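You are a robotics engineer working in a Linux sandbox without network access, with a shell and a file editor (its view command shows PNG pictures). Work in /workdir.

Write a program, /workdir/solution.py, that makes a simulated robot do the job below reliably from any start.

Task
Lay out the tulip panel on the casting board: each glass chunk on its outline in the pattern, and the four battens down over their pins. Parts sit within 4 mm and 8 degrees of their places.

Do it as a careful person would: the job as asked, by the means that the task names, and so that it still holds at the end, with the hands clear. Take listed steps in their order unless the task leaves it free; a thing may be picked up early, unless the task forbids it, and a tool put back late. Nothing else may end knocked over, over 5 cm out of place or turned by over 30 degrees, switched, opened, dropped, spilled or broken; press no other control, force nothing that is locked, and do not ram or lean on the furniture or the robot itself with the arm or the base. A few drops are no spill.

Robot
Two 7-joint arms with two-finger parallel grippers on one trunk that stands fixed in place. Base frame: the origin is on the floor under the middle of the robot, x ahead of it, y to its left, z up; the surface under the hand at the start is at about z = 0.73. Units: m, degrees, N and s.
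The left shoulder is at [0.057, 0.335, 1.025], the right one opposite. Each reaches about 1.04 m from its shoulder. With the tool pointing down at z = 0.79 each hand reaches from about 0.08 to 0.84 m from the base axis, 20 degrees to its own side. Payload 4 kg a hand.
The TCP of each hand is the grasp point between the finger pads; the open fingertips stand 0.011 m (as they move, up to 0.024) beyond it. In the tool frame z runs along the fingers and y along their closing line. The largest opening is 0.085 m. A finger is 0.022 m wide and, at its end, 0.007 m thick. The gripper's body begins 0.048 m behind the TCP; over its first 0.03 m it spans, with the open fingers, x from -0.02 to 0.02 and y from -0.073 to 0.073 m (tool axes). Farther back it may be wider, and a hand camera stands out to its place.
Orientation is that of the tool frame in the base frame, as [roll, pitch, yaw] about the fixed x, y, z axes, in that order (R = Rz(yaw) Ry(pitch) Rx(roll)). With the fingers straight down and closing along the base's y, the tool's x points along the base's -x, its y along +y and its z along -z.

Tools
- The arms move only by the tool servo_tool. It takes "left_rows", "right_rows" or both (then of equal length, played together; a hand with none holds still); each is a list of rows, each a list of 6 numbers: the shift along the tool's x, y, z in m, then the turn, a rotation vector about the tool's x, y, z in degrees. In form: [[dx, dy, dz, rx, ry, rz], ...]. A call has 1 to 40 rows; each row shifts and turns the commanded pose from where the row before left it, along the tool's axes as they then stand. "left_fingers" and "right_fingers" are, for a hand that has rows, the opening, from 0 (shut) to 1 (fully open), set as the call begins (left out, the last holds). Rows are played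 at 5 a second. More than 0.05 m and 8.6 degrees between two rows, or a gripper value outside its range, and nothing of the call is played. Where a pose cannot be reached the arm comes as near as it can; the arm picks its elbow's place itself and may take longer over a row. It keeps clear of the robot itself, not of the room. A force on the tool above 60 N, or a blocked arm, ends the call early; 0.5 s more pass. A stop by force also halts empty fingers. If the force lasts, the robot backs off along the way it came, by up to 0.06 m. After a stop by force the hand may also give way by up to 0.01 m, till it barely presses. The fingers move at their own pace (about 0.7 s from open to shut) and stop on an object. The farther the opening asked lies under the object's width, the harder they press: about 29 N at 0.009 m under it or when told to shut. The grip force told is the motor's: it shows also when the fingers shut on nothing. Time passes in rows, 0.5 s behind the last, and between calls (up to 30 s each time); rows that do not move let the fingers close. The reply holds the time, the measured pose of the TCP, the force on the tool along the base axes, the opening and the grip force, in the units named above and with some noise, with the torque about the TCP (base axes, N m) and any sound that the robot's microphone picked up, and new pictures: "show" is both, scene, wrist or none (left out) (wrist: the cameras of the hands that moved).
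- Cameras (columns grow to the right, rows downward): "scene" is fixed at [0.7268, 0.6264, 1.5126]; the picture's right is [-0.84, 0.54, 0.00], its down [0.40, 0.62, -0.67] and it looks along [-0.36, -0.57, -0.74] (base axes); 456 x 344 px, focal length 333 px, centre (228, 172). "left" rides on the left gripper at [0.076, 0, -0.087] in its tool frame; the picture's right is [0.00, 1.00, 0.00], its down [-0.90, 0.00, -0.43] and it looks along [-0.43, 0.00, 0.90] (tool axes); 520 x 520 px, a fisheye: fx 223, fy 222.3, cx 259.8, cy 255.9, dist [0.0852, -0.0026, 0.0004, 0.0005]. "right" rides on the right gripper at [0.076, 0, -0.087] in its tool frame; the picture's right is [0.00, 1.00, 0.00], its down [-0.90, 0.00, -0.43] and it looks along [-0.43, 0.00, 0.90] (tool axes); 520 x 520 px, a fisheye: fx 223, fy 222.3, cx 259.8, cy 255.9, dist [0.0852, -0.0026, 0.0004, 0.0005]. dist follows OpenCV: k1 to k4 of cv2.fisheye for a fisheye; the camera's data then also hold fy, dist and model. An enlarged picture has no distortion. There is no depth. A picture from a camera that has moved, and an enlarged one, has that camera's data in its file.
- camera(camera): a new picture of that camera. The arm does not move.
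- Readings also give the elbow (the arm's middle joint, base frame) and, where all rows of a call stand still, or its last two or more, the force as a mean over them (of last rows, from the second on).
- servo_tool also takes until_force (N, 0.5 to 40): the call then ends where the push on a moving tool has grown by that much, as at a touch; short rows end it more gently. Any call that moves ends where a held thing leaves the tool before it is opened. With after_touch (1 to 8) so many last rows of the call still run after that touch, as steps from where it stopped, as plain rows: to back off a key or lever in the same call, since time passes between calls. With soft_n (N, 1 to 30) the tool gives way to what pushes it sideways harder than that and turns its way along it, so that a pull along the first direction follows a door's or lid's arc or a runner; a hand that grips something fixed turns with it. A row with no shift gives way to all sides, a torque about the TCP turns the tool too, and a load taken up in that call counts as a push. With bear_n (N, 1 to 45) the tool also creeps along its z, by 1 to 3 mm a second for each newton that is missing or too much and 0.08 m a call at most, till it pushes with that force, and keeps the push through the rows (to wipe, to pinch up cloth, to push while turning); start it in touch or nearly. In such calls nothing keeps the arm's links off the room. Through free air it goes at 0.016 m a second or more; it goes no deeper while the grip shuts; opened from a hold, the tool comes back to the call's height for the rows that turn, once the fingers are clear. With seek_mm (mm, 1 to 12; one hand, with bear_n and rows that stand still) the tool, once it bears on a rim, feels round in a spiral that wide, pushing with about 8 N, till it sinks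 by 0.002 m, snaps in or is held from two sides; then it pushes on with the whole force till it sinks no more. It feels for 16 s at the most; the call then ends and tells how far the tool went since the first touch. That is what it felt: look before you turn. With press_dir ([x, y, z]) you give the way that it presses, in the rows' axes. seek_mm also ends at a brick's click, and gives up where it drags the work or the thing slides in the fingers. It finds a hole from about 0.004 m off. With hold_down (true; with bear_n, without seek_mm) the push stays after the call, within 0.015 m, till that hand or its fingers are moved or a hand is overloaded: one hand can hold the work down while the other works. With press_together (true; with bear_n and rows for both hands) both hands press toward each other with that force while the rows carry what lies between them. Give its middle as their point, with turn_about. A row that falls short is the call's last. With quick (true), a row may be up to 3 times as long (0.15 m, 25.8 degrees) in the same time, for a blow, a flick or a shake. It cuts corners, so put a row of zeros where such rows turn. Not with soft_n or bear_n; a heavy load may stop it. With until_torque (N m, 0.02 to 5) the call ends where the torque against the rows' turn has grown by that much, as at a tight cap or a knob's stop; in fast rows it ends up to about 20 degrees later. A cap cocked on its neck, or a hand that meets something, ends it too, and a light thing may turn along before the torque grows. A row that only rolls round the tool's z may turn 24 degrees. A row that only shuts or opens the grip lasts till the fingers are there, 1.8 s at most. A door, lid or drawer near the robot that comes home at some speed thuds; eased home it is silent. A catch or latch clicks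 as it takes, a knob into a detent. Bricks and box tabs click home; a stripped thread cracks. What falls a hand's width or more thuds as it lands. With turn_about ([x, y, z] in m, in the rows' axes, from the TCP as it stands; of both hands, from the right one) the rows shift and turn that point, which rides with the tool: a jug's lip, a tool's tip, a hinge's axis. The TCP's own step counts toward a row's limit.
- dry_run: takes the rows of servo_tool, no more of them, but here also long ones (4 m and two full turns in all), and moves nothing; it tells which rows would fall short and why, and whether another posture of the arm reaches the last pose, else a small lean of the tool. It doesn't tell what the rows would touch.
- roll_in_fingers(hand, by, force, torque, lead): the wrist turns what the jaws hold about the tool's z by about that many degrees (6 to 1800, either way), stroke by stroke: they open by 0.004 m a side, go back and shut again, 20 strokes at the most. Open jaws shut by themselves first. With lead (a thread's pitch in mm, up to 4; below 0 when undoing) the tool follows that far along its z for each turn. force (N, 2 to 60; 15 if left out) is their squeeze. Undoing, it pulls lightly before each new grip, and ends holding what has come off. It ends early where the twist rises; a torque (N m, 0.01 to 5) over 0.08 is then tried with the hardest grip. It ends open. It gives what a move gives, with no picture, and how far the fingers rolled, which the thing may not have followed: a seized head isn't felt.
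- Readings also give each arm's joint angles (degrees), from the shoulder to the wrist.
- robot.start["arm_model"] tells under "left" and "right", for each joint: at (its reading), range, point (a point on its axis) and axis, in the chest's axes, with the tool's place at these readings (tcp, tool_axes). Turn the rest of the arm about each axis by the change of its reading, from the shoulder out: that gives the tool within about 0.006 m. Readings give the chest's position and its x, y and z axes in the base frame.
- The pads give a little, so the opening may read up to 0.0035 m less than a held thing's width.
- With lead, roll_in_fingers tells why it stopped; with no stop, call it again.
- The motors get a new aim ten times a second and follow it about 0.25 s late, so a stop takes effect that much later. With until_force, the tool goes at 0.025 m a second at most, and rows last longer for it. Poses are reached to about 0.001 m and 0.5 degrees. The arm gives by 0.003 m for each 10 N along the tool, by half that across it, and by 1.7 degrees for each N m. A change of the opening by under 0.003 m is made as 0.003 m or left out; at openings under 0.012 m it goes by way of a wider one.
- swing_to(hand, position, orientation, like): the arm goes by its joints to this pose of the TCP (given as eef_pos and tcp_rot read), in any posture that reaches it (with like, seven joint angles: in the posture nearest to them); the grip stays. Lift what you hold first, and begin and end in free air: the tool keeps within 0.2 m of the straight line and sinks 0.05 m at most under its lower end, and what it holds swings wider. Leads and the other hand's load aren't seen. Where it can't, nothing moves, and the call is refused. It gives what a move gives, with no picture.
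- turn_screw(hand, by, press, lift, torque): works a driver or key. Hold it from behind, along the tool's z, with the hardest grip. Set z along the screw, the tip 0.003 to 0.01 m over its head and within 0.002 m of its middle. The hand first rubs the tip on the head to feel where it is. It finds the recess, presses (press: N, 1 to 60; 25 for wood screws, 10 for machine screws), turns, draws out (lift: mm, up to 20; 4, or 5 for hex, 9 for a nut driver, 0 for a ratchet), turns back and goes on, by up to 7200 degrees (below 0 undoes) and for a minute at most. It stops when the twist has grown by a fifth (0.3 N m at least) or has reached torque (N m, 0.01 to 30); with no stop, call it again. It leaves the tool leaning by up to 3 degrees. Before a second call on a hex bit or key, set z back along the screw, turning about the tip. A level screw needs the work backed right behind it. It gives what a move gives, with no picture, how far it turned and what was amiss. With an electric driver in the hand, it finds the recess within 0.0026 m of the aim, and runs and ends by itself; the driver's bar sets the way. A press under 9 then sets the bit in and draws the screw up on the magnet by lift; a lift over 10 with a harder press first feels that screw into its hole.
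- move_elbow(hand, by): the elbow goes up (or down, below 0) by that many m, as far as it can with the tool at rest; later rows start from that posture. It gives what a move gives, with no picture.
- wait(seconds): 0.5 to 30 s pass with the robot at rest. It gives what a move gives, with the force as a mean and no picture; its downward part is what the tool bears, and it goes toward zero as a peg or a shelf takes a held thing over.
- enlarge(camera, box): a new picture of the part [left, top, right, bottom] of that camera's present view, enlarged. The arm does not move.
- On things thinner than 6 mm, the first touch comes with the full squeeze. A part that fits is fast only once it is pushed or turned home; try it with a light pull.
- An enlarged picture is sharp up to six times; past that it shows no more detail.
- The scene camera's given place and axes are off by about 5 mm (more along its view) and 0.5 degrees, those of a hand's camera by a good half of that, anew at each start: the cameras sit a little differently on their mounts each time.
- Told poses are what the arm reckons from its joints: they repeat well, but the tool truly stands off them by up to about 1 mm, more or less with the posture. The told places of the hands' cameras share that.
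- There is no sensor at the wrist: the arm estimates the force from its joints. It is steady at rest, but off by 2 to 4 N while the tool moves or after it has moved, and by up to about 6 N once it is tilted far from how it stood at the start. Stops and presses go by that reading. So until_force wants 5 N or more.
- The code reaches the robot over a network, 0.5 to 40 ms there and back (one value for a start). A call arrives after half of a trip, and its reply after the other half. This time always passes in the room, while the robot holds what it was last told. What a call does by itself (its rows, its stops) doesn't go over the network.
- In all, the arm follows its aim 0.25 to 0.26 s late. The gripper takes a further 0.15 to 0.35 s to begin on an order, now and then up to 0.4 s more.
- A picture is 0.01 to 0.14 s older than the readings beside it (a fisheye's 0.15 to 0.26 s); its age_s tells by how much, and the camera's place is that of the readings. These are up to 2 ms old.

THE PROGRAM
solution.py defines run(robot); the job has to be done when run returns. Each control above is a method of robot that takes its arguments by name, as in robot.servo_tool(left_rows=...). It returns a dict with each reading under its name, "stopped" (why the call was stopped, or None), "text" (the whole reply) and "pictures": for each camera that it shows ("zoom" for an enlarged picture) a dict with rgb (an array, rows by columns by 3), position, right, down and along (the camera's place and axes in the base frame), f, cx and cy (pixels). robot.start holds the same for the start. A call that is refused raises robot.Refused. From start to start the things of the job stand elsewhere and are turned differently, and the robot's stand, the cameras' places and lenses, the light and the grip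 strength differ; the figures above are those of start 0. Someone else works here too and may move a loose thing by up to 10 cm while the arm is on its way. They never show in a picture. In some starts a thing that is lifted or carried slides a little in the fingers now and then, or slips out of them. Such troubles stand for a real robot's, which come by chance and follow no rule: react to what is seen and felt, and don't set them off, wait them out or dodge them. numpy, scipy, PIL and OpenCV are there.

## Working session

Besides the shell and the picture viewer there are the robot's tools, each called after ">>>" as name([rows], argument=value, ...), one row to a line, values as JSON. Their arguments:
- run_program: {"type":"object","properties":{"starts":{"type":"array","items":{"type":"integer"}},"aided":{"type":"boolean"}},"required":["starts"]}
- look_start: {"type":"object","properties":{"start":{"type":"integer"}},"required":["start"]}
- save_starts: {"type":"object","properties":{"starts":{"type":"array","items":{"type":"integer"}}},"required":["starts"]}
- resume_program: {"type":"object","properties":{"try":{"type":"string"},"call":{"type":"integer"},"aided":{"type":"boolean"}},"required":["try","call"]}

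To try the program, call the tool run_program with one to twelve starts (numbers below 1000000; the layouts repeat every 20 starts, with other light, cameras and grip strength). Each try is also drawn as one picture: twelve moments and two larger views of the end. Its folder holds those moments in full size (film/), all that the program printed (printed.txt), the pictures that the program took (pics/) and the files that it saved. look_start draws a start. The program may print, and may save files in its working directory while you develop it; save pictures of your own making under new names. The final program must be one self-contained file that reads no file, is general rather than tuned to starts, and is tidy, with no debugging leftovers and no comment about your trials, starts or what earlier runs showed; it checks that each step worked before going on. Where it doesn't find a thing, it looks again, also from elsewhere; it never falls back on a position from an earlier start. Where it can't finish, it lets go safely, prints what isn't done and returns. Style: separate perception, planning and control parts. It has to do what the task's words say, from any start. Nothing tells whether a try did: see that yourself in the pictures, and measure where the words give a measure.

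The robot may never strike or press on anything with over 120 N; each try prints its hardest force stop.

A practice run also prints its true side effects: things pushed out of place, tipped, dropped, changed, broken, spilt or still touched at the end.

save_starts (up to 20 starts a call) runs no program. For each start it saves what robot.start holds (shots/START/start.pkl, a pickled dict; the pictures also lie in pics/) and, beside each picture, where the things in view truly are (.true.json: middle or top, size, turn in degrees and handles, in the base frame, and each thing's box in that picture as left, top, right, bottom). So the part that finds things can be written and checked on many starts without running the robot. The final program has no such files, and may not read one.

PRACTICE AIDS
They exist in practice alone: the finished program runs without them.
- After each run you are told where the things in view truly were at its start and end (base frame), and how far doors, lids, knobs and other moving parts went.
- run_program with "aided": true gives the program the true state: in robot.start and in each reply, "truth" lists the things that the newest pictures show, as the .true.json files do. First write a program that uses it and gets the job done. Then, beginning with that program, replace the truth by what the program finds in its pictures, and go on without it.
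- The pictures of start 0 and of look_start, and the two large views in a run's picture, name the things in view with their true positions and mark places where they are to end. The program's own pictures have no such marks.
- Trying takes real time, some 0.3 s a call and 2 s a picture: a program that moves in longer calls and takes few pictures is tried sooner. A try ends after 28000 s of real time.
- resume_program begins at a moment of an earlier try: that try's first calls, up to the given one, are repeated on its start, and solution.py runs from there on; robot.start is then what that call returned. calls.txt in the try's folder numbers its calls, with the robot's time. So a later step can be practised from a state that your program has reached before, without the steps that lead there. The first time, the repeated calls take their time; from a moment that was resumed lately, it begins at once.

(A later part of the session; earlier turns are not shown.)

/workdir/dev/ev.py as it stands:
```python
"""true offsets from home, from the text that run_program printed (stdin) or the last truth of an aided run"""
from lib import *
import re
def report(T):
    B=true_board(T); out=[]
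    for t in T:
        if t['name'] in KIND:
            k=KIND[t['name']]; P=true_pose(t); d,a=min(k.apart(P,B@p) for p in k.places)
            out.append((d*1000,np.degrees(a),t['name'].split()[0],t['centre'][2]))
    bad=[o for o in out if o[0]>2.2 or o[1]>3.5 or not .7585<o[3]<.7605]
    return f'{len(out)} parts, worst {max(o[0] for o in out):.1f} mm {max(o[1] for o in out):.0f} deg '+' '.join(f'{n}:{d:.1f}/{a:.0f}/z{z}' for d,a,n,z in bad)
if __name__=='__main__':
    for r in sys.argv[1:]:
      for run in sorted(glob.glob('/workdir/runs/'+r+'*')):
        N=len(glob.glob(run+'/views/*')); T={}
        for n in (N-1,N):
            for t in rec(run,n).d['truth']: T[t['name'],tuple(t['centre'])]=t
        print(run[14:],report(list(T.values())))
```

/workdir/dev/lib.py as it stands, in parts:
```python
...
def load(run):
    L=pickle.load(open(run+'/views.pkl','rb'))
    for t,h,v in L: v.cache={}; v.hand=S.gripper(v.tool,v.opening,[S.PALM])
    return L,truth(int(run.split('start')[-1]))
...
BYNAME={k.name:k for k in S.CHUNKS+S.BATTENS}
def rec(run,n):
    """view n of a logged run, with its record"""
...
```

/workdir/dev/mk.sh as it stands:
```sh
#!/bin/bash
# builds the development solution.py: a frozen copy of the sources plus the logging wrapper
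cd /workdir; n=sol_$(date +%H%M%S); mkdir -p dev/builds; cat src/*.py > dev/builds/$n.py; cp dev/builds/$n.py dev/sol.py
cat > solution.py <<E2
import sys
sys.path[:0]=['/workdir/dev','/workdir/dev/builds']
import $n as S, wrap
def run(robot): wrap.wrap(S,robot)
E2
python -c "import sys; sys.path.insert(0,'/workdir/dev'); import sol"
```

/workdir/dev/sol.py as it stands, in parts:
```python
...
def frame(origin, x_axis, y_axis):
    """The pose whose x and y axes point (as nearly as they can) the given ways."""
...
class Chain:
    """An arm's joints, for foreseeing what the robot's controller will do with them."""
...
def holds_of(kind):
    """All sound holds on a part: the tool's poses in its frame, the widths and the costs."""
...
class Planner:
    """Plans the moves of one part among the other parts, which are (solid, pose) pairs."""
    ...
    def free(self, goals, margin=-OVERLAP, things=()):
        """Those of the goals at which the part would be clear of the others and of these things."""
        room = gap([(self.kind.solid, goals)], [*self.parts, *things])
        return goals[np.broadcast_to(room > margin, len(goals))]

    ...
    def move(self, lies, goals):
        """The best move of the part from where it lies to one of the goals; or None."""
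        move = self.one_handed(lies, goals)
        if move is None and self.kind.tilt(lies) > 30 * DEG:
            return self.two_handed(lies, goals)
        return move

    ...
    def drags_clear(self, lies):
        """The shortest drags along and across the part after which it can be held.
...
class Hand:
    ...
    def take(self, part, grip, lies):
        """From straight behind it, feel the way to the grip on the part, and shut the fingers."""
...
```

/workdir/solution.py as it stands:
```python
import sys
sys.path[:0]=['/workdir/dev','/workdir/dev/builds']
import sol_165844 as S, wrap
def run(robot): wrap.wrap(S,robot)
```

>>> run_program(starts=[106,60,61,63,68,86,87,89], aided=true)

```text
start 106: the program ran to its end; ended at 3194 s after 974 calls; force stops 0; side effects: none; picture: runs/029_start106/film.png
truly, at the start (base frame, m): casting board middle [0.49, -0.016, 0.747], turned -91.0 degrees; long batten middle [0.49, -0.209, 0.752], turned -180.0 degrees; long batten middle [0.521, -0.318, 0.752], turned -3.0 degrees; short batten middle [0.49, -0.259, 0.752], turned -180.0 degrees; short batten middle [0.442, -0.412, 0.742], turned 179.0 degrees; red glass chunk middle [0.378, 0.328, 0.751], turned 82.0 degrees; pink glass chunk middle [0.575, 0.415, 0.751], turned -173.0 degrees; orange glass chunk middle [0.378, 0.199, 0.751], turned -80.0 degrees; cream glass chunk middle [0.416, 0.249, 0.751], turned -86.0 degrees; green glass chunk middle [0.473, 0.403, 0.751], turned 35.0 degrees; teal glass chunk middle [0.575, 0.263, 0.751], turned -89.0 degrees; yellow glass chunk middle [0.494, 0.271, 0.751], turned 139.0 degrees; blue glass chunk middle [0.602, 0.177, 0.751], turned 73.0 degrees; brown glass chunk middle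 [0.483, 0.199, 0.751], turned -174.0 degrees; purple glass chunk middle [0.342, 0.444, 0.746], turned -28.0 degrees; felt board middle [0.483, 0.295, 0.735], turned -90.0 degrees
truly, at the end (base frame, m): casting board middle [0.49, -0.016, 0.747], turned -91.0 degrees; long batten middle [0.495, -0.21, 0.752], turned -180.0 degrees; long batten middle [0.393, -0.015, 0.76], turned 89.0 degrees; short batten middle [0.445, -0.232, 0.752], turned 180.0 degrees; short batten middle [0.488, -0.138, 0.76], turned 179.0 degrees; red glass chunk middle [0.537, -0.018, 0.759], turned -92.0 degrees; pink glass chunk middle [0.536, 0.029, 0.759], turned -91.0 degrees; orange glass chunk middle [0.535, -0.061, 0.759], turned -92.0 degrees; cream glass chunk middle [0.451, -0.015, 0.759], turned -91.0 degrees; green glass chunk middle [0.467, 0.046, 0.759], turned -91.0 degrees; teal glass chunk middle [0.472, -0.075, 0.759], turned -91.0 degrees; yellow glass chunk middle [0.55, -0.105, 0.759], turned 134.0 degrees; blue glass chunk middle [0.538, 0.07, 0.759], turned -92.0 degrees; brown glass chunk middle [0.425, 0.05, 0.759], turned -91.0 degrees; purple glass chunk middle [0.425, -0.079, 0.759], turned -91.0 degrees; felt board middle [0.483, 0.295, 0.735], turned -90.0 degrees
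Trouble: the right hand did not get hold of the short batten.
Trouble: no way was found to move the short batten.
Not done: long batten, short batten.

start 60: the program ran to its end; ended at 1061 s after 405 calls; force stops 0; side effects: none; picture: runs/029_start60/film.png
truly, at the start (base frame, m): casting board middle [0.429, -0.07, 0.747], turned -94.0 degrees; long batten middle [0.427, -0.271, 0.752], turned 178.0 degrees; long batten middle [0.424, -0.371, 0.752], turned 178.0 degrees; short batten middle [0.425, -0.321, 0.752], turned 178.0 degrees; short batten middle [0.436, -0.44, 0.752], turned -3.0 degrees; red glass chunk middle [0.317, 0.274, 0.751], turned 83.0 degrees; pink glass chunk middle [0.587, 0.384, 0.746], turned -127.0 degrees; orange glass chunk middle [0.318, 0.145, 0.751], turned -79.0 degrees; cream glass chunk middle [0.317, 0.21, 0.751], turned -96.0 degrees; green glass chunk middle [0.416, 0.28, 0.751], turned 37.0 degrees; teal glass chunk middle [0.527, 0.245, 0.751], turned -34.0 degrees; yellow glass chunk middle [0.446, 0.195, 0.751], turned -83.0 degrees; blue glass chunk middle [0.528, 0.148, 0.751], turned -98.0 degrees; brown glass chunk middle [0.389, 0.174, 0.751], turned 90.0 degrees; purple glass chunk middle [0.321, 0.39, 0.748], turned -116.0 degrees; felt board middle [0.422, 0.243, 0.735], turned -89.0 degrees
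truly, at the end (base frame, m): casting board middle [0.429, -0.07, 0.747], turned -94.0 degrees; long batten middle [0.331, -0.064, 0.76], turned -94.0 degrees; long batten middle [0.525, -0.076, 0.76], turned -94.0 degrees; short batten middle [0.421, -0.192, 0.76], turned 176.0 degrees; short batten middle [0.437, 0.052, 0.76], turned -4.0 degrees; red glass chunk middle [0.475, -0.073, 0.759], turned -95.0 degrees; pink glass chunk middle [0.478, -0.028, 0.759], turned -94.0 degrees; orange glass chunk middle [0.47, -0.117, 0.759], turned -95.0 degrees; cream glass chunk middle [0.39, -0.067, 0.759], turned -94.0 degrees; green glass chunk middle [0.409, -0.008, 0.759], turned -94.0 degrees; teal glass chunk middle [0.407, -0.126, 0.759], turned -94.0 degrees; yellow glass chunk middle [0.483, -0.163, 0.759], turned -94.0 degrees; blue glass chunk middle [0.481, 0.014, 0.759], turned -95.0 degrees; brown glass chunk middle [0.368, 0.0, 0.759], turned -94.0 degrees; purple glass chunk middle [0.359, -0.13, 0.759], turned -94.0 degrees; batten board middle [0.424, -0.346, 0.735], turned -92.0 degrees
The panel is laid out.

start 61: the program ran to its end; ended at 815 s after 322 calls; force stops 0; side effects: none; picture: runs/029_start61/film.png
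truly, at the start (base frame, m): casting board middle [0.491, -0.004, 0.747], turned -89.0 degrees; long batten middle [0.488, -0.212, 0.752], turned -178.0 degrees; long batten middle [0.492, -0.312, 0.752], turned -178.0 degrees; short batten middle [0.397, -0.266, 0.752], turned 11.0 degrees; short batten middle [0.487, -0.38, 0.752], turned -164.0 degrees; red glass chunk middle [0.378, 0.328, 0.751], turned 82.0 degrees; pink glass chunk middle [0.579, 0.382, 0.751], turned 120.0 degrees; orange glass chunk middle [0.378, 0.198, 0.751], turned -80.0 degrees; cream glass chunk middle [0.439, 0.25, 0.751], turned 91.0 degrees; green glass chunk middle [0.468, 0.393, 0.751], turned 71.0 degrees; teal glass chunk middle [0.569, 0.273, 0.751], turned -165.0 degrees; yellow glass chunk middle [0.483, 0.295, 0.751], turned -78.0 degrees; blue glass chunk middle [0.588, 0.199, 0.751], turned -99.0 degrees; brown glass chunk middle [0.483, 0.199, 0.751], turned -174.0 degrees; purple glass chunk middle [0.378, 0.392, 0.751], turned 5.0 degrees; felt board middle [0.483, 0.295, 0.735], turned -90.0 degrees
truly, at the end (base frame, m): casting board middle [0.491, -0.004, 0.747], turned -89.0 degrees; long batten middle [0.589, -0.002, 0.76], turned -89.0 degrees; long batten middle [0.394, -0.005, 0.76], turned -89.0 degrees; short batten middle [0.49, 0.118, 0.76], turned 1.0 degrees; short batten middle [0.493, -0.126, 0.76], turned -179.0 degrees; red glass chunk middle [0.537, -0.003, 0.759], turned -89.0 degrees; pink glass chunk middle [0.537, 0.041, 0.759], turned -89.0 degrees; orange glass chunk middle [0.536, -0.047, 0.759], turned -89.0 degrees; cream glass chunk middle [0.451, -0.004, 0.759], turned -89.0 degrees; green glass chunk middle [0.467, 0.058,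 0.759], turned -89.0 degrees; teal glass chunk middle [0.473, -0.062, 0.759], turned -89.0 degrees; yellow glass chunk middle [0.553, -0.091, 0.759], turned -89.0 degrees; blue glass chunk middle [0.537, 0.084, 0.759], turned -89.0 degrees; brown glass chunk middle [0.425, 0.061, 0.759], turned -89.0 degrees; purple glass chunk middle [0.428, -0.07, 0.759], turned -90.0 degrees; felt board middle [0.483, 0.295, 0.735], turned -90.0 degrees
The panel is laid out.

start 63: the program ran to its end; ended at 944 s after 357 calls; force stops 0; side effects: none; picture: runs/029_start63/film.png
truly, at the start (base frame, m): casting board middle [0.408, 0.029, 0.747], turned -177.0 degrees; long batten middle [0.423, -0.171, 0.752], turned 171.0 degrees; long batten middle [0.407, -0.269, 0.752], turned 171.0 degrees; short batten middle [0.415, -0.22, 0.752], turned 171.0 degrees; short batten middle [0.399, -0.319, 0.752], turned 171.0 degrees; red glass chunk middle [0.278, 0.378, 0.751], turned 82.0 degrees; pink glass chunk middle [0.476, 0.511, 0.743], turned 173.0 degrees; orange glass chunk middle [0.287, 0.253, 0.751], turned 125.0 degrees; cream glass chunk middle [0.278, 0.313, 0.751], turned -97.0 degrees; green glass chunk middle [0.374, 0.438, 0.751], turned 17.0 degrees; teal glass chunk middle [0.488, 0.345, 0.751], turned -35.0 degrees; yellow glass chunk middle [0.398, 0.354, 0.751], turned 17.0 degrees; blue glass chunk middle [0.488, 0.249, 0.751], turned -99.0 degrees; brown glass chunk middle [0.402, 0.273, 0.751], turned -121.0 degrees; purple glass chunk middle [0.281, 0.474, 0.751], turned -55.0 degrees; felt board middle [0.383, 0.345, 0.735], turned -90.0 degrees
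truly, at the end (base frame, m): casting board middle [0.408, 0.029, 0.747], turned -177.0 degrees; long batten middle [0.403, 0.126, 0.76], turned -177.0 degrees; long batten middle [0.413, -0.068, 0.76], turned -177.0 degrees; short batten middle [0.287, 0.022, 0.76], turned -87.0 degrees; short batten middle [0.53, 0.034, 0.76], turned 92.0 degrees; red glass chunk middle [0.411, -0.016, 0.759], turned -176.0 degrees; pink glass chunk middle [0.454, -0.015, 0.759], turned -178.0 degrees; orange glass chunk middle [0.366, -0.017, 0.759], turned -177.0 degrees; cream glass chunk middle [0.406, 0.069, 0.759], turned -177.0 degrees; green glass chunk middle [0.47, 0.057, 0.759], turned -177.0 degrees; teal glass chunk middle [0.35, 0.045, 0.759], turned -177.0 degrees; yellow glass chunk middle [0.323, -0.036, 0.759], turned 48.0 degrees; blue glass chunk middle [0.498, -0.013, 0.759], turned -178.0 degrees; brown glass chunk middle [0.47, 0.097, 0.759], turned -178.0 degrees; purple glass chunk middle [0.34, 0.089, 0.759], turned -177.0 degrees; felt board middle [0.383, 0.345, 0.735], turned -90.0 degrees
The panel is laid out.

start 68: the program ran to its end; ended at 1099 s after 422 calls; force stops 0; side effects: none; picture: runs/029_start68/film.png
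truly, at the start (base frame, m): casting board middle [0.521, -0.079, 0.747], turned 11.0 degrees; long batten middle [0.521, -0.271, 0.752], turned 178.0 degrees; long batten middle [0.517, -0.371, 0.752], turned 178.0 degrees; short batten middle [0.519, -0.321, 0.752], turned 178.0 degrees; short batten middle [0.509, -0.471, 0.74], turned 176.0 degrees; red glass chunk middle [0.412, 0.277, 0.751], turned 58.0 degrees; pink glass chunk middle [0.666, 0.35, 0.751], turned 46.0 degrees; orange glass chunk middle [0.437, 0.124, 0.751], turned 86.0 degrees; cream glass chunk middle [0.429, 0.206, 0.751], turned -94.0 degrees; green glass chunk middle [0.524, 0.369, 0.751], turned -110.0 degrees; teal glass chunk middle [0.637, 0.249, 0.751], turned -32.0 degrees; yellow glass chunk middle [0.502, 0.213, 0.751], turned 173.0 degrees; blue glass chunk middle [0.642, 0.152, 0.751], turned -96.0 degrees; brown glass chunk middle [0.567, 0.125, 0.751], turned 61.0 degrees; purple glass chunk middle [0.373, 0.381, 0.746], turned 1.0 degrees; felt board middle [0.532, 0.243, 0.735], turned -87.0 degrees
truly, at the end (base frame, m): casting board middle [0.521, -0.079, 0.747], turned 11.0 degrees; long batten middle [0.502, 0.015, 0.76], turned -169.0 degrees; long batten middle [0.539, -0.175, 0.76], turned -169.0 degrees; short batten middle [0.641, -0.056, 0.76], turned 101.0 degrees; short batten middle [0.402, -0.104, 0.76], turned 101.0 degrees; red glass chunk middle [0.513, -0.034, 0.759], turned 12.0 degrees; pink glass chunk middle [0.469, -0.044, 0.759], turned 11.0 degrees; orange glass chunk middle [0.556, -0.028, 0.759], turned 11.0 degrees; cream glass chunk middle [0.529, -0.118, 0.759], turned 11.0 degrees; green glass chunk middle [0.466, -0.116, 0.759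], turned 11.0 degrees; teal glass chunk middle [0.583, -0.086, 0.759], turned 11.0 degrees; yellow glass chunk middle [0.595, -0.003, 0.759], turned -168.0 degrees; blue glass chunk middle [0.427, -0.052, 0.759], turned 11.0 degrees; brown glass chunk middle [0.47, -0.157, 0.759], turned 11.0 degrees; purple glass chunk middle [0.597, -0.129, 0.759], turned 11.0 degrees; batten board middle [0.518, -0.346, 0.735], turned -92.0 degrees
The panel is laid out.

start 86: the program ran to its end; ended at 802 s after 323 calls; force stops 0; side effects: none; picture: runs/029_start86/film.png
truly, at the start (base frame, m): casting board middle [0.49, -0.016, 0.747], turned -91.0 degrees; long batten middle [0.49, -0.209, 0.752], turned -180.0 degrees; long batten middle [0.521, -0.318, 0.752], turned -3.0 degrees; short batten middle [0.49, -0.259, 0.752], turned -180.0 degrees; short batten middle [0.442, -0.412, 0.742], turned 179.0 degrees; red glass chunk middle [0.378, 0.328, 0.751], turned 82.0 degrees; pink glass chunk middle [0.575, 0.415, 0.751], turned -173.0 degrees; orange glass chunk middle [0.378, 0.199, 0.751], turned -80.0 degrees; cream glass chunk middle [0.416, 0.249, 0.751], turned -86.0 degrees; green glass chunk middle [0.473, 0.403, 0.751], turned 35.0 degrees; teal glass chunk middle [0.575, 0.263, 0.751], turned -89.0 degrees; yellow glass chunk middle [0.494, 0.271, 0.751], turned 139.0 degrees; blue glass chunk middle [0.602, 0.177, 0.751], turned 73.0 degrees; brown glass chunk middle [0.483, 0.199, 0.751], turned -174.0 degrees; purple glass chunk middle [0.342, 0.444, 0.746], turned -28.0 degrees; felt board middle [0.483, 0.295, 0.735], turned -90.0 degrees
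truly, at the end (base frame, m): casting board middle [0.49, -0.016, 0.747], turned -91.0 degrees; long batten middle [0.393, -0.014, 0.76], turned -91.0 degrees; long batten middle [0.587, -0.019, 0.76], turned -91.0 degrees; short batten middle [0.487, -0.138, 0.76], turned 179.0 degrees; short batten middle [0.493, 0.106, 0.76], turned 178.0 degrees; red glass chunk middle [0.536, -0.018, 0.759], turned -91.0 degrees; pink glass chunk middle [0.536, 0.027, 0.759], turned -92.0 degrees; orange glass chunk middle [0.534, -0.062, 0.759], turned -91.0 degrees; cream glass chunk middle [0.449, -0.016, 0.759], turned -91.0 degrees; green glass chunk middle [0.468, 0.046, 0.759], turned -91.0 degrees; teal glass chunk middle [0.472, -0.074, 0.759], turned -91.0 degrees; yellow glass chunk middle [0.549, -0.106, 0.759], turned 134.0 degrees; blue glass chunk middle [0.537, 0.07, 0.759], turned -92.0 degrees; brown glass chunk middle [0.424, 0.049, 0.759], turned -91.0 degrees; purple glass chunk middle [0.426, -0.079, 0.759], turned -91.0 degrees; felt board middle [0.483, 0.295, 0.735], turned -90.0 degrees
The panel is laid out.

start 87: the program ran to its end; ended at 960 s after 372 calls; force stops 0; side effects: none; picture: runs/029_start87/film.png
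truly, at the start (base frame, m): casting board middle [0.535, -0.162, 0.747], turned -91.0 degrees; long batten middle [0.584, -0.361, 0.752], turned 180.0 degrees; long batten middle [0.583, -0.461, 0.752], turned 180.0 degrees; short batten middle [0.583, -0.411, 0.752], turned 180.0 degrees; short batten middle [0.583, -0.511, 0.752], turned 180.0 degrees; red glass chunk middle [0.43, 0.123, 0.751], turned -122.0 degrees; pink glass chunk middle [0.643, 0.262, 0.751], turned 34.0 degrees; orange glass chunk middle [0.445, 0.031, 0.751], turned 15.0 degrees; cream glass chunk middle [0.537, 0.175, 0.751], turned 88.0 degrees; green glass chunk middle [0.547, 0.263, 0.751], turned -24.0 degrees; teal glass chunk middle [0.645, 0.164, 0.751], turned 60.0 degrees; yellow glass chunk middle [0.537, 0.117, 0.751], turned 83.0 degrees; blue glass chunk middle [0.627, 0.032, 0.751], turned -45.0 degrees; brown glass chunk middle [0.533, 0.049, 0.751], turned -174.0 degrees; purple glass chunk middle [0.364, 0.257, 0.748], turned -68.0 degrees; felt board middle [0.533, 0.145, 0.735], turned -90.0 degrees
truly, at the end (base frame, m): casting board middle [0.535, -0.162, 0.747], turned -91.0 degrees; long batten middle [0.437, -0.161, 0.76], turned -91.0 degrees; long batten middle [0.631, -0.164, 0.76], turned -90.0 degrees; short batten middle [0.534, -0.285, 0.76], turned 179.0 degrees; short batten middle [0.536, -0.041, 0.76], turned 179.0 degrees; red glass chunk middle [0.58, -0.163, 0.759], turned -90.0 degrees; pink glass chunk middle [0.581, -0.12, 0.759], turned -91.0 degrees; orange glass chunk middle [0.58, -0.207, 0.759], turned -91.0 degrees; cream glass chunk middle [0.495, -0.163, 0.759], turned -91.0 degrees; green glass chunk middle [0.511, -0.101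, 0.759], turned -91.0 degrees; teal glass chunk middle [0.517, -0.22, 0.759], turned -90.0 degrees; yellow glass chunk middle [0.592, -0.252, 0.759], turned 90.0 degrees; blue glass chunk middle [0.582, -0.075, 0.759], turned -90.0 degrees; brown glass chunk middle [0.471, -0.097, 0.759], turned -91.0 degrees; purple glass chunk middle [0.47, -0.227, 0.759], turned -91.0 degrees; batten board middle [0.583, -0.436, 0.735], turned -90.0 degrees
The panel is laid out.

start 89: the program ran to its end; ended at 964 s after 376 calls; force stops 0; side effects: none; picture: runs/029_start89/film.png
truly, at the start (base frame, m): casting board middle [0.449, -0.067, 0.747], turned -92.0 degrees; long batten middle [0.39, -0.26, 0.752], turned 4.0 degrees; long batten middle [0.488, -0.366, 0.752], turned -4.0 degrees; short batten middle [0.409, -0.319, 0.752], turned 180.0 degrees; short batten middle [0.408, -0.419, 0.752], turned 180.0 degrees; red glass chunk middle [0.31, 0.277, 0.751], turned 121.0 degrees; pink glass chunk middle [0.604, 0.377, 0.748], turned -92.0 degrees; orange glass chunk middle [0.335, 0.15, 0.751], turned -78.0 degrees; cream glass chunk middle [0.437, 0.279, 0.751], turned 94.0 degrees; green glass chunk middle [0.492, 0.354, 0.751], turned 35.0 degrees; teal glass chunk middle [0.541, 0.255, 0.751], turned -33.0 degrees; yellow glass chunk middle [0.457, 0.224, 0.751], turned 79.0 degrees; blue glass chunk middle [0.51, 0.156, 0.751], turned 177.0 degrees; brown glass chunk middle [0.412, 0.176, 0.751], turned -92.0 degrees; purple glass chunk middle [0.314, 0.357, 0.751], turned -19.0 degrees; felt board middle [0.436, 0.25, 0.735], turned -88.0 degrees
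truly, at the end (base frame, m): casting board middle [0.449, -0.067, 0.747], turned -92.0 degrees; long batten middle [0.353, -0.063, 0.76], turned 88.0 degrees; long batten middle [0.547, -0.07, 0.76], turned 89.0 degrees; short batten middle [0.446, -0.189, 0.76], turned 178.0 degrees; short batten middle [0.453, 0.055, 0.76], turned 178.0 degrees; red glass chunk middle [0.496, -0.068, 0.759], turned -91.0 degrees; pink glass chunk middle [0.497, -0.024, 0.759], turned -92.0 degrees; orange glass chunk middle [0.494, -0.112, 0.759], turned -92.0 degrees; cream glass chunk middle [0.408, -0.065, 0.759], turned -92.0 degrees; green glass chunk middle [0.428, -0.005, 0.759], turned -92.0 degrees; teal glass chunk middle [0.43, -0.123, 0.759], turned -91.0 degrees; yellow glass chunk middle [0.506, -0.157, 0.759], turned 88.0 degrees; blue glass chunk middle [0.498, 0.019, 0.759], turned -91.0 degrees; brown glass chunk middle [0.385, 0.0, 0.759], turned -92.0 degrees; purple glass chunk middle [0.384, -0.129, 0.759], turned -92.0 degrees; batten board middle [0.409, -0.344, 0.735], turned -90.0 degrees
Trouble: the short batten slipped out of the fingers.
The panel is laid out.
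```

```bash
cd /workdir; (cd dev; python ev.py 029); grep -n "batten" runs/029_start106/log.txt | head -8 | cut -c1-170; echo ...; awk '/LAY short batten 1/{f=1} f' runs/029_start106/log.txt | sed 's/  */ /g' | cut -c1-170 | head -110
```

```text
029_start106 14 parts, worst 213.3 mm 89 deg long:213.3/89/z0.752 short:103.6/1/z0.752 red:2.3/1/z0.759
029_start60 14 parts, worst 2.2 mm 1 deg 
029_start61 14 parts, worst 2.0 mm 1 deg 
029_start63 14 parts, worst 2.0 mm 1 deg 
029_start68 14 parts, worst 1.9 mm 1 deg 
029_start86 14 parts, worst 1.6 mm 1 deg 
029_start87 14 parts, worst 1.8 mm 1 deg 
029_start89 14 parts, worst 2.1 mm 1 deg 
4:   57 r  32 c15    find long batten v5,6,7 1.08 at[ 490 -209  752] t0/0 err[ 0.4 -0.5  0. ] y0 
5:   58 r  32 c15    find long batten v5,6,7 1.06 at[ 521 -318  752] t0/0 err[-0.3 -0.2  0. ] y-0 
6:   60 r  32 c15    find short batten v5,6,7 1.14 at[ 491 -260  752] t0/0 err[ 0.7 -0.6  0. ] y0 
7:   61 r  32 c15    find short batten v5,6,7 1.08 at[ 443 -413  742] t0/0 err[ 0.6 -0.5  0. ] y-0 
128: 1104 r 867 c316 LAY short batten 1
129: 1119 r 883 c321   find short batten v130,131 1.00 at[ 491 -259  752] t0/0 err[1.1 0.1 0. ] y0 
134: 1138 r 904 c329   TROUBLE take the right hand did not get hold of the short batten
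136: 1152 r 916 c335   revise short batten v135,136,137 -0.00 at[ 490 -259  752] t0/0 err[ 45.9 -26.7   0. ] y1 MISSING 
...
 1104 r 867 c316 LAY short batten 1
 1119 r 883 c321 find short batten v130,131 1.00 at[ 491 -259 752] t0/0 err[1.1 0.1 0. ] y0 
 1121 r 883 c321 move r lean0 spare7.0 tip[ 0 0 -4] > r lean0 spare2.0 tip[ 0 0 -4]
 1121 r 883 c321 look_over_board
 1131 r 895 c325 board r v132,133 [491. -16.4 748. ] y-91.18 err[ 1. -0.4]
 1137 r 902 c328 STOP ['take'] stopped in row 14 (right hand): the force on the tool changed by as much as was asked; the commanded pose now lies on the row's line, as fa
 1138 r 904 c329 TROUBLE take the right hand did not get hold of the short batten
 1138 r 904 c329 survey [ 0.5 -0.3 0.9]
 1152 r 916 c335 revise short batten v135,136,137 -0.00 at[ 490 -259 752] t0/0 err[ 45.9 -26.7 0. ] y1 MISSING 
 1154 r 916 c335 find short batten v135,136,137 1.13 at[ 445 -232 752] t0/0 err[ 0.6 -0.2 0. ] y0 moved [-46.5 26.7 0. ]
 1154 r 916 c335 LAY short batten 2
 1165 r 926 c339 find short batten v138,139 1.08 at[ 445 -232 752] t0/0 err[ 0.9 -0.2 0. ] y0 
 1170 r 926 c339 move None
 1170 r 926 c339 ODD make_way short batten
 1172 r 926 c339 ODD in the way ['long batten']
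 1172 r 926 c339 ODD in the way []
 1172 r 926 c339 TROUBLE make_way no way was found to move the short batten
 1172 r 926 c339 survey [ 0.4 -0.2 0.9]
 1189 r 947 c345 LAY short batten 1
 1199 r 957 c349 find short batten v143,144 1.02 at[ 442 -412 742] t0/0 err[ 0.4 -0.1 0. ] y-0 
 1200 r 957 c349 move r lean0 spare7.0 tip[0 0 2] > r lean0 spare1.7 tip[0 0 2]
 1209 r 968 c353 took w0.0 [ 0.3 -0.6 0.4] [ 0.6 -0.6 -0.7]
 1217 r 972 c357 slide v147 [0. 0. 0.] 0.41
 1224 r 979 c358 lowered [0.3 0.1 0.1] [-0.1 -0.1 0.3] F [-1.5 -1. 9. ] False
 1236 r 990 c364 board r v148,149 [490.9 -16.6 748. ] y-91.14 err[ 0.9 -0.6]
 1238 r 990 c364 find short batten v148,149 0.95 at[ 489 -139 760] t0/0 err[ 0.9 -0.6 0. ] y0 home 0.4 0.5 
 1238 r 990 c364 LAY long batten 1
 1248 r 999 c368 find long batten v150,151 1.06 at[ 491 -209 752] t0/0 err[ 1.3 -0. 0. ] y0 
 1254 r 999 c368 move None
 1254 r 999 c368 ODD make_way long batten
 1256 r 999 c368 ODD in the way []
 1257 r 999 c368 ODD in the way []
 1257 r 999 c368 ODD park long batten
 1272 r1017 c372 find long batten v152,153 1.06 at[ 491 -209 752] t0/0 err[ 1. -0. 0.] y0 
 1276 r1017 c372 move None
 1276 r1017 c372 move None
 1276 r1017 c372 ODD drag_clear long batten
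 1279 r1017 c372 ODD drag long batten
 1292 r1036 c375 STOP ['drag'] stopped in row 2 (right hand): the held thing left the tool; the commanded pose is now the measured one
 1302 r1044 c380 find long batten v154,155 1.06 at[ 491 -209 752] t0/0 err[ 0.9 -0.1 0. ] y0 
 1308 r1044 c380 move None
 1308 r1044 c380 ODD make_way long batten
 1309 r1044 c380 ODD in the way []
 1310 r1044 c380 ODD in the way []
 1310 r1044 c380 ODD park long batten
 1323 r1060 c384 find long batten v156,157 1.06 at[ 491 -209 752] t0/0 err[0.7 0. 0. ] y0 
 1327 r1060 c384 move None
 1327 r1060 c384 move None
 1327 r1060 c384 ODD drag_clear long batten
 1330 r1060 c384 ODD drag long batten
 1354 r1086 c393 find long batten v158,159 1.06 at[ 491 -209 752] t0/0 err[ 0.9 -0.1 0. ] y0 
 1360 r1086 c393 move None
 1360 r1086 c393 ODD make_way long batten
 1361 r1086 c393 ODD in the way []
 1362 r1086 c393 ODD in the way []
 1362 r1086 c393 ODD park long batten
 1374 r1102 c397 find long batten v160,161 1.06 at[ 491 -209 752] t0/0 err[ 1.1 -0.1 0. ] y0 
 1379 r1102 c397 move None
 1379 r1102 c397 move None
 1379 r1102 c397 ODD drag_clear long batten
 1382 r1102 c397 ODD drag long batten
 1406 r1128 c405 find long batten v162,163 1.06 at[ 491 -209 752] t0/0 err[ 1.2 -0.1 0. ] y0 
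 1406 r1128 c405 LAY long batten 2
 1416 r1136 c409 find long batten v164,165 1.06 at[ 491 -209 752] t0/0 err[1.1 0. 0. ] y0 
 1421 r1136 c409 move None
 1421 r1136 c409 ODD make_way long batten
 1423 r1136 c409 ODD in the way []
 1424 r1136 c409 ODD in the way []
 1424 r1136 c409 ODD park long batten
 1439 r1152 c413 find long batten v166,167 1.06 at[ 491 -209 752] t0/0 err[1.2 0.1 0. ] y0 
 1443 r1152 c413 move None
 1443 r1152 c413 move None
 1443 r1152 c413 ODD drag_clear long batten
 1446 r1152 c413 ODD drag long batten
 1468 r1176 c417 STOP ['drag'] stopped in row 2 (right hand): the held thing left the tool; the commanded pose is now the measured one
 1479 r1183 c422 find long batten v168,169 1.05 at[ 491 -209 752] t0/0 err[ 1.4 -0.3 0. ] y0 
 1484 r1183 c422 move None
 1484 r1183 c422 ODD make_way long batten
 1486 r1183 c422 ODD in the way []
 1487 r1183 c422 ODD in the way []
 1487 r1183 c422 ODD park long batten
 1502 r1199 c426 find long batten v170,171 1.06 at[ 491 -209 752] t0/0 err[1.1 0.2 0. ] y0 
 1507 r1199 c426 move None
 1507 r1199 c426 move None
 1507 r1199 c426 ODD drag_clear long batten
 1510 r1199 c426 ODD drag long batten
 1537 r1227 c434 find long batten v172,173 1.07 at[ 491 -209 752] t0/0 err[1.4 0.2 0. ] y0 
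 1543 r1227 c434 move None
 1543 r1227 c434 ODD make_way long batten
 1545 r1227 c434 ODD in the way []
 1545 r1227 c434 ODD in the way []
 1545 r1227 c434 ODD park long batten
 1560 r1243 c438 find long batten v174,175 1.06 at[ 491 -209 752] t0/0 err[1.2 0. 0. ] y0 
 1565 r1243 c438 move None
 1565 r1243 c438 move None
 1565 r1243 c438 ODD drag_clear long batten
 1568 r1243 c438 ODD drag long batten
 1592 r1269 c446 find long batten v176,177 1.06 at[ 491 -209 752] t0/0 err[0.2 0.2 0. ] y0 
 1593 r1269 c446 LAY long batten 3
 1603 r1277 c450 find long batten v178,179 1.06 at[ 491 -209 752] t0/0 err[0.4 0.1 0. ] y0 
 1609 r1277 c450 move None
 1609 r1277 c450 ODD make_way long batten
 1611 r1277 c450 ODD in the way []
 1611 r1277 c450 ODD in the way []
 1611 r1277 c450 ODD park long batten
 1627 r1293 c454 find long batten v180,181 1.07 at[ 491 -209 752] t0/0 err[0.4 0.3 0. ] y0 
 1632 r1293 c454 move None
 1632 r1293 c454 move None
 1632 r1293 c454 ODD drag_clear long batten
 1634 r1293 c454 ODD drag long batten
```

```bash
cd /workdir; dev/odd.sh 029_start60 029_start61 029_start63 029_start68 029_start86 029_start87 029_start89 | cut -c1-150 | grep -v FINAL
```

```text
== 029_start60
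r 11 c3 FOUND board v1 [428. -68. 748.] y-95.00 err[-1. 2.] 
r 18 c5 FOUND board v2 [428. -68. 748.] y-95.00 err[-1. 2.] 
r 25 c7 FOUND board v3 [432. -68. 748.] y-95.00 err[3. 2.] 
r 32 c9 FOUND board v4 [428. -68. 748.] y-95.00 err[-1. 2.] 
r 78 c24 calibrated left res3.9 [-1.2 -0.4 -0.7] [0.12, -0.09, 0.64] [429.1 -70. 748. ] y-94.41 err[0.1 0. ] 
r 99 c31 find yellow chunk v12,13,14 0.46 at[445 196 751] t0/0 err[-1. 1. 0.] y2  
r 99 c31 find cream chunk v12,13,14 0.47 at[321 211 751] t0/0 err[0.5 0.7 0. ] y-1  
r 99 c31 find purple chunk v12,13,14 0.28 at[317 388 746] t7/11 err[-0.5 2.5 -2.8] y-1 MISSING  
r 99 c31 SEEK purple chunk 1 
r 99 c31 search 
r 152 c43 revise orange chunk v18,19,20 0.61 at[315 143 751] t0/0 err[ 0.8 -0.1 -0. ] y-0 moved [ 1.2 -1.8 0. ] 
r 163 c49 revise blue chunk v21,22,23 0.61 at[534 148 751] t0/0 err[ 1.3 0.3 -0. ] y-1 moved [2.3 0.2 0. ] 
r 215 c71 revise orange chunk v30,31,32 0.48 at[314 144 751] t0/0 err[-0.8 0.2 -0. ] y-0 moved [-1.5 0.3 0. ] 
r 215 c71 revise red chunk v30,31,32 0.52 at[320 273 751] t0/0 err[-0.8 -0.2 0. ] y-1 moved [-0.5 -1.4 0. ] 
r 215 c71 revise yellow chunk v30,31,32 0.56 at[444 195 751] t0/0 err[-1.8 -0.4 0. ] y0 moved [-0.8 -1.4 0. ] 
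r 215 c71 revise cream chunk v30,31,32 0.52 at[321 209 751] t0/0 err[-0.3 -0.6 0. ] y-1 moved [-0.9 -1.3 0. ] 
r 215 c71 revise green chunk v30,31,32 0.61 at[418 284 751] t0/0 err[-0.2 -1.3 -0. ] y0 moved [-0.7 -1.7 0. ] 
r 215 c71 revise brown chunk v30,31,32 0.70 at[389 169 751] t0/0 err[-0.9 -0.8 0. ] y-0 moved [-0.1 -1.6 0. ] 
r 237 c79 find purple chunk v33,34,35,36 0.49 at[317 385 749] t10/11 err[-0.1 0.3 -0.3] y-0  
r 292 c102 find pink chunk v44,45 0.47 at[583 387 746] t30/30 err[-1.3 0.4 0.1] y-0 moved [-1.2 1.8 -0.2] <pink chunk>
r 337 c121 revise blue chunk v51,52 0.78 at[485 15 759] t0/0 err[-0. 0.8 0. ] y-1 home 0.5 1.7 moved [-0. 2.2 -0. ] 
r 390 c144 revise cream chunk v60,61 0.51 at[321 211 751] t0/0 err[0.4 0.7 0. ] y-1 moved [-0.4 1.7 0. ] <red chunk>
r 628 c239 find teal chunk v93,94 0.66 at[ 405 -122 759] t0/0 err[ 0.1 0.4 -0. ] y-0 home 2.3 0.2 moved [-1.7 0.9 -0.3] <teal chunk>
r 677 c258 LAY purple chunk 2 
r 688 c262 find purple chunk v102,103 0.43 at[317 386 749] t11/11 err[-0.2 0.6 0.1] y-0  
r 702 c266 find purple chunk v102,103,104,105 0.45 at[317 386 749] t10/11 err[-0. 0.4 -0.1] y-0  
r 713 c268 NOT still there v106 0.35 
r 802 c299 LAY teal chunk 2 
r 813 c303 find teal chunk v118,119 0.69 at[ 405 -122 759] t0/0 err[-0.2 0. -0. ] y-0 home 2.3 0.0  
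r 813 c303 ODD drag teal chunk 
r 885 c332 slide v130 [-0. 0. 0.] 0.13 <short batten>
r1037 c396 revise red chunk v152,153 0.59 at[470 -72 759] t0/0 err[-0.8 0.5 -0. ] y1 home 1.2 0.4 moved [ 1.6 -0.3 0. ] <long batten>
r1055 c404 revise red chunk v154,155,156,157 0.57 at[468 -72 759] t0/0 err[-2.7 0.6 0. ] y0 home 0.8 0.7 moved [-1.7 0.3 0. ] 
swings 3 real  1336
== 029_start61
r 36 c15 find cream chunk v5,6,7 0.27 at[ 380 -202 741] t0/0 err[ -55.5 -451.7 -10. ] y1 MISSING  
r 203 c76 revise cream chunk v31,32 0.43 at[436 249 751] t0/0 err[ 0.7 -0.6 0. ] y-0 moved [ 0.9 -1.9 0. ] <orange chunk>
swings 0 real  1040
== 029_start63
r 86 c31 find cream chunk v12,13,14 0.46 at[282 313 751] t0/0 err[ 0.5 -0.3 0. ] y-1  
r 181 c63 hand_over <pink chunk>
r 357 c127 find yellow chunk v45,46 0.32 at[434 402 751] t0/0 err[ 0.2 -1.4 0. ] y-4 MISSING  <yellow chunk>
r 371 c131 find yellow chunk v45,46,47,48 0.46 at[434 402 751] t0/0 err[ 0.1 -0.7 0. ] y-1 moved [35.5 49. 0. ] 
r 437 c156 find cream chunk v56,57 0.47 at[282 312 751] t0/0 err[ 0.6 -0.7 0. ] y-0  <cream chunk>
r 871 c329 revise purple chunk v118,119 0.66 at[336 91 759] t0/0 err[1.6 1. 0. ] y0 home 1.7 0.6 moved [1.4 0.5 0. ] <long batten>
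swings 5 real  1166
== 029_start68
r 63 c24 calibrated left res5.6 [-0.7 -0.1 1.4] [0.01, -0.01, -0.11] [520.6 -79.3 748.1] y11.21 err[-0.4 -0.3] 
r 84 c31 SEEK purple chunk 1 
r 84 c31 search 
r 138 c44 revise brown chunk v18,19,20 0.67 at[566 121 751] t0/0 err[ 0.6 -0.7 0. ] y-1 moved [ 0.8 -2. 0. ] 
r 197 c69 revise brown chunk v30,31,32 0.67 at[565 122 751] t0/0 err[-0.1 0.8 0. ] y-0 moved [-0.6 1.5 0. ] 
r 197 c69 find purple chunk v30,31,32 0.59 at[377 382 747] t25/23 err[-2.2 1.8 0.3] y0  
r 644 c252 LAY purple chunk 2 
r 724 c280 find purple chunk v107,108 0.71 at[ 604 -131 759] t0/0 err[ 0.6 -0.2 -0. ] y1 home 2.6 0.5 moved [-0.3 -1.9 -0.5] 
r 724 c280 LAY purple chunk 3 
r 741 c286 find purple chunk v109,110 0.72 at[ 604 -131 759] t0/0 err[ 1. -0.5 -0. ] y1 home 2.6 0.6  
r 741 c286 ODD drag purple chunk 
r 766 c295 find purple chunk v111,112 0.75 at[ 605 -132 759] t0/0 err[ 0.4 -1.2 0. ] y1 home 2.5 0.4  
r 892 c341 hand_over <short batten>
r1001 c382 LAY purple chunk 4 
r1011 c386 find purple chunk v144,145 0.82 at[ 604 -132 759] t0/0 err[ 0.3 -1. -0. ] y1 home 2.6 0.4  
r1011 c386 ODD drag purple chunk 
r1031 c394 revise cream chunk v146,147 0.44 at[ 528 -115 759] t0/0 err[-0.3 -1.1 0. ] y1 home 0.7 0.3  
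r1092 c421 revise cream chunk v155,156,157,158 0.53 at[ 528 -114 759] t0/0 err[ 0.6 -0.1 0. ] y0 home 1.7 0.2 moved [1.2 1.2 0. ] <long batten>
swings 3 real  1320
== 029_start86
r 70 c30 find purple chunk v12,13,14 0.47 at[346 441 748] t21/18 err[-0.7 0.4 0.5] y0  
r 794 c322 revise short batten v121,122,123,124 1.12 at[ 487 -138 760] t0/0 err[-0.2 -0.2 0. ] y-1 home 0.2 0.2 moved [-1.6 0.1 0. ] <long batten>
r 794 c322 revise brown chunk v121,122,123,124 0.43 at[424 53 759] t0/0 err[ 0.2 0. -0. ] y0 home 1.7 0.4  
swings 0 real  1016
== 029_start87
r 18 c7 FOUND board v3 [ 536. -160. 748.] y-90.00 err[1. 2.] 
r 25 c9 FOUND board v4 [ 536. -164. 748.] y-90.00 err[ 1. -2.] 
r 201 c73 find pink chunk v27,28 0.80 at[ 579 -119 759] t0/0 err[ 0.6 -0.1 0. ] y-0 home 2.7 0.6  <pink chunk>
r 201 c73 LAY pink chunk 2 
r 210 c77 find pink chunk v29,30 0.79 at[ 579 -120 759] t0/0 err[ 0.7 -0.7 0. ] y0 home 2.7 0.5  
r 210 c77 ODD drag pink chunk 
r 234 c87 find pink chunk v31,32 0.78 at[ 578 -120 759] t0/0 err[-0. -0.5 0. ] y-0 home 2.5 0.4  
r 351 c132 find yellow chunk v47,48 0.31 at[558 110 751] t0/0 err[-27.4 10.7 0. ] y3 MISSING  <yellow chunk>
r 403 c152 lowered [0.3 0.7 3.2] [0. 0.1 0.3] F [-0.6 0. 1.7] True 
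r 468 c178 LAY pink chunk 3 
r 477 c182 find pink chunk v65,66 0.86 at[ 579 -119 759] t0/0 err[ 0.6 -0.2 0. ] y-0 home 2.3 0.5  
r 477 c182 ODD drag pink chunk 
r 662 c252 find brown chunk v88,89 0.81 at[470 -93 759] t0/0 err[-0.3 0.3 0. ] y-0 home 2.2 0.4  <brown chunk>
r 781 c298 slide v107 [0. 0. 0.] 0.18 <short batten>
r 844 c325 revise brown chunk v115,116 0.37 at[470 -93 759] t0/0 err[-0.6 0.4 -0. ] y-0 home 1.9 0.4  
r 879 c338 lowered [-0.3 -0.4 3.6] [ 0.3 -0.2 0.1] F [-0.8 -1. 0.5] True <long batten>
r 889 c344 revise cream chunk v122,123 0.34 at[ 498 -164 759] t0/0 err[-0.8 -1.1 0. ] y0 home 1.7 0.3  
swings 2 real  1168
== 029_start89
r 18 c7 FOUND board v3 [448. -68. 748.] y-90.00 err[-1. -1.] 
r 25 c9 FOUND board v4 [448. -68. 748.] y-90.00 err[-1. -1.] 
r 72 c24 calibrated left res4.2 [-0.7 0. 1.3] [0.03, 0.04, 0.1] [449.8 -67.3 748.1] y-91.77 err[ 0.8 -0.3] 
r 93 c31 find blue chunk v12,13,14 0.71 at[513 153 751] t0/0 err[2.3 1.5 0. ] y-1  
r 93 c31 find green chunk v12,13,14 0.73 at[496 361 751] t0/0 err[2.1 1.8 0. ] y-0  
r 93 c31 find purple chunk v12,13,14 0.65 at[322 356 751] t0/0 err[2.6 1.9 0. ] y-1  
r 163 c50 find blue chunk v20,21 0.83 at[505 20 759] t0/0 err[ 2.5 0.3 -0. ] y-0 home 0.2 0.2  <blue chunk>
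r 226 c77 revise brown chunk v31,32 0.65 at[413 180 751] t0/0 err[1.2 0.1 0. ] y-0 moved [-0.2 -1.7 0. ] <orange chunk>
r 315 c112 find red chunk v43,44 0.60 at[494 -69 759] t0/0 err[-1.1 0.4 -0. ] y-1 home 3.9 0.1 moved [ 3.5 -0.7 -0.1] <red chunk>
r 315 c112 LAY red chunk 2 
r 324 c116 find red chunk v45,46 0.60 at[494 -69 759] t0/0 err[-1.1 0.3 -0. ] y-1 home 3.9 0.1  
r 324 c116 ODD drag red chunk 
r 360 c130 find yellow chunk v49,50 0.35 at[477 199 751] t0/0 err[-35.6 48.5 0. ] y-3 MISSING  <yellow chunk>
r 370 c134 find yellow chunk v49,50,51,52 0.48 at[514 152 751] t0/0 err[1.2 0.6 0. ] y-1 moved [ 55.6 -73.8 0. ] 
r 410 c148 lowered [0.8 0. 4.2] [0.1 0.1 0.1] F [-0.4 0. 0.6] True 
r 419 c154 LAY red chunk 3 
r 428 c158 ODD drag red chunk 
r 598 c224 find teal chunk v83,84 0.67 at[ 432 -119 759] t0/0 err[2.2 0.1 0. ] y-0 home 2.1 0.3  <teal chunk>
r 678 c256 lowered [0.3 0.6 2.1] [ 0.5 0.1 -0.2] F [ 0.2 -2.5 3. ] True <purple chunk>
r 744 c285 STOP ['travel'] stopped in row 4 (right hand): the held thing left the tool; the commanded pose is now the measured one <short batten>
r 744 c285 TROUBLE travel the short batten slipped out of the fingers 
r 757 c291 LAY short batten 2 
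r 784 c303 slide v116 [-0. 0. 0.] 0.14 
r 938 c367 revise red chunk v138,139 0.58 at[492 -68 759] t0/0 err[ 0.2 -0.3 0. ] y-1 home 2.0 0.3 moved [ 1.8 -0. 0. ] <long batten>
r 956 c375 revise brown chunk v140,141,142,143 0.42 at[385 3 759] t0/0 err[ 0. -1. 0.] y-0 home 1.3 0.3  
swings 0 real  1200
```

```bash
cd /workdir; cat dev/mkres.sh dev/res.py; cat > dev/t_starve.py <<'E'
from lib import *
v=rec('029_start106',151); B=v.d['board']
st=pickle.load(open('/workdir/shots/6/start.pkl','rb'))
chest=S.frame(st['chest position'],*st['chest axes'][:2]); chains={h:S.Chain(st['arm_model'][h],chest) for h in S.HANDS}
parts=[(BYNAME[n],P) for n,P in v.d['parts']]
for i in (0,2):
    k,P=parts[i]; print(k.name,P[:3,3],len(S.holds_of(k)[0]))
    pl=S.Planner(k,[(a.solid,Q) for j,(a,Q) in enumerate(parts) if j!=i],B,chains)
    homes=pl.free(np.concatenate([h@k.symmetries for h in B@k.places]))
    t=time.time(); m=pl.move(P,homes); print(len(homes),'move',m and (m.take.hand,m.take.hold[:3,3]*1000,m.take.opening-m.take.width),time.time()-t)
    t=time.time(); print([(d.goal-P)[:3,3] for d in pl.drags_clear(P)],time.time()-t)
E
cd dev; python t_starve.py; sed -n '369,394p' ../runs/029_start106/calls.txt
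```

```text
#!/bin/bash
# mkres.sh RUN LASTVIEW 'python statements on job'
cd /workdir; dev/mk.sh; sed -i '$d' solution.py
cat >> solution.py <<E2
import res, numpy as np
def entry(robot):
    job=res.rebuilt(S,robot,'$1',$2)
    $3
    res.finish(S,job)
def run(robot): wrap.wrap(S,robot,entry)
E2
"""entry for resume_program: rebuilds the job's state from a logged run"""
import pickle,glob,numpy as np
def rebuilt(S,robot,run,last):
    R=[pickle.load(open(f'/workdir/runs/{run}/views/{n:03}.pkl','rb')) for n in range(1,last+1)]
    st=pickle.load(open('/workdir/shots/0/start.pkl','rb'))
    for k in ('arm_model',): robot.start.setdefault(k,st[k])
    job=S.Job(robot)
    for d in R: job.hands[d['hand']].camera=S.Camera(**d['view']['camera'])
    W=pickle.load(open('/workdir/dev/white.pkl','rb'))
    for h in S.HANDS: job.hands[h].camera.white=W.get((run,h),job.hands[h].camera.white)
    B=job.bench; B.board=R[-1]['board']
    for d in R[14:]:
        for p,(n,P) in zip(B.parts,d['parts']):
            if P is not None: B._take(p,1,P)
    return job
def finish(S,job):
    with S.reported():
        job.inspect()
        job.lay_all(S.CHUNKS+S.BATTENS)
    job.withdraw()
def test_way(S,job):
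    B=job.bench; job.inspect(); job.lay_all(S.CHUNKS+S.BATTENS)
    blue=B.parts[4]; bat=min(B.parts[2:4],key=lambda p:np.linalg.norm(p.centre-blue.centre))
    job.park(bat); job.park(blue)
    for want in (0,-1):
      with S.reported():
        job.study(blue); pl=job.planner(blue); rests=[r for r in blue.kind.rests if abs(r[2,2]-want)<0.1]
        m=pl.two_handed(blue.lies,pl.parking(B.level_spots,S.MEETING_PLACE,rests))
        print('inject',want,m is not None)
        if m: job.fetch(blue,m); job.put_aside(job.hands[m.put.hand],m)
    job.attend_to(bat); job.study(blue)
long batten [ 0.49 -0.21  0.75] 8144
8 move None 5.5256664752960205
[array([0.  , 0.01, 0.  ]), array([ 0.01, -0.  ,  0.  ])] 2.6781673431396484
short batten [ 0.44 -0.23  0.75] 7856
4 move None 3.1870758533477783
[array([ 0.  , -0.01,  0.  ])] 7.742958068847656
369 1011.3 s servo_tool
370 1011.4 s enlarge
371 1016.8 s servo_tool
372 1016.8 s enlarge
373 1031.0 s servo_tool
374 1035.1 s servo_tool
375 1036.0 s servo_tool
376 1037.1 s servo_tool
377 1038.3 s servo_tool
378 1038.3 s enlarge
379 1043.7 s servo_tool
380 1043.8 s enlarge
381 1054.2 s servo_tool
382 1054.3 s enlarge
383 1059.7 s servo_tool
384 1059.7 s enlarge
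385 1069.6 s servo_tool
386 1073.8 s servo_tool
387 1077.3 s servo_tool
388 1078.5 s servo_tool
389 1079.2 s servo_tool
390 1080.4 s servo_tool
391 1080.4 s enlarge
392 1085.8 s servo_tool
393 1085.8 s enlarge
394 1096.7 s servo_tool
```

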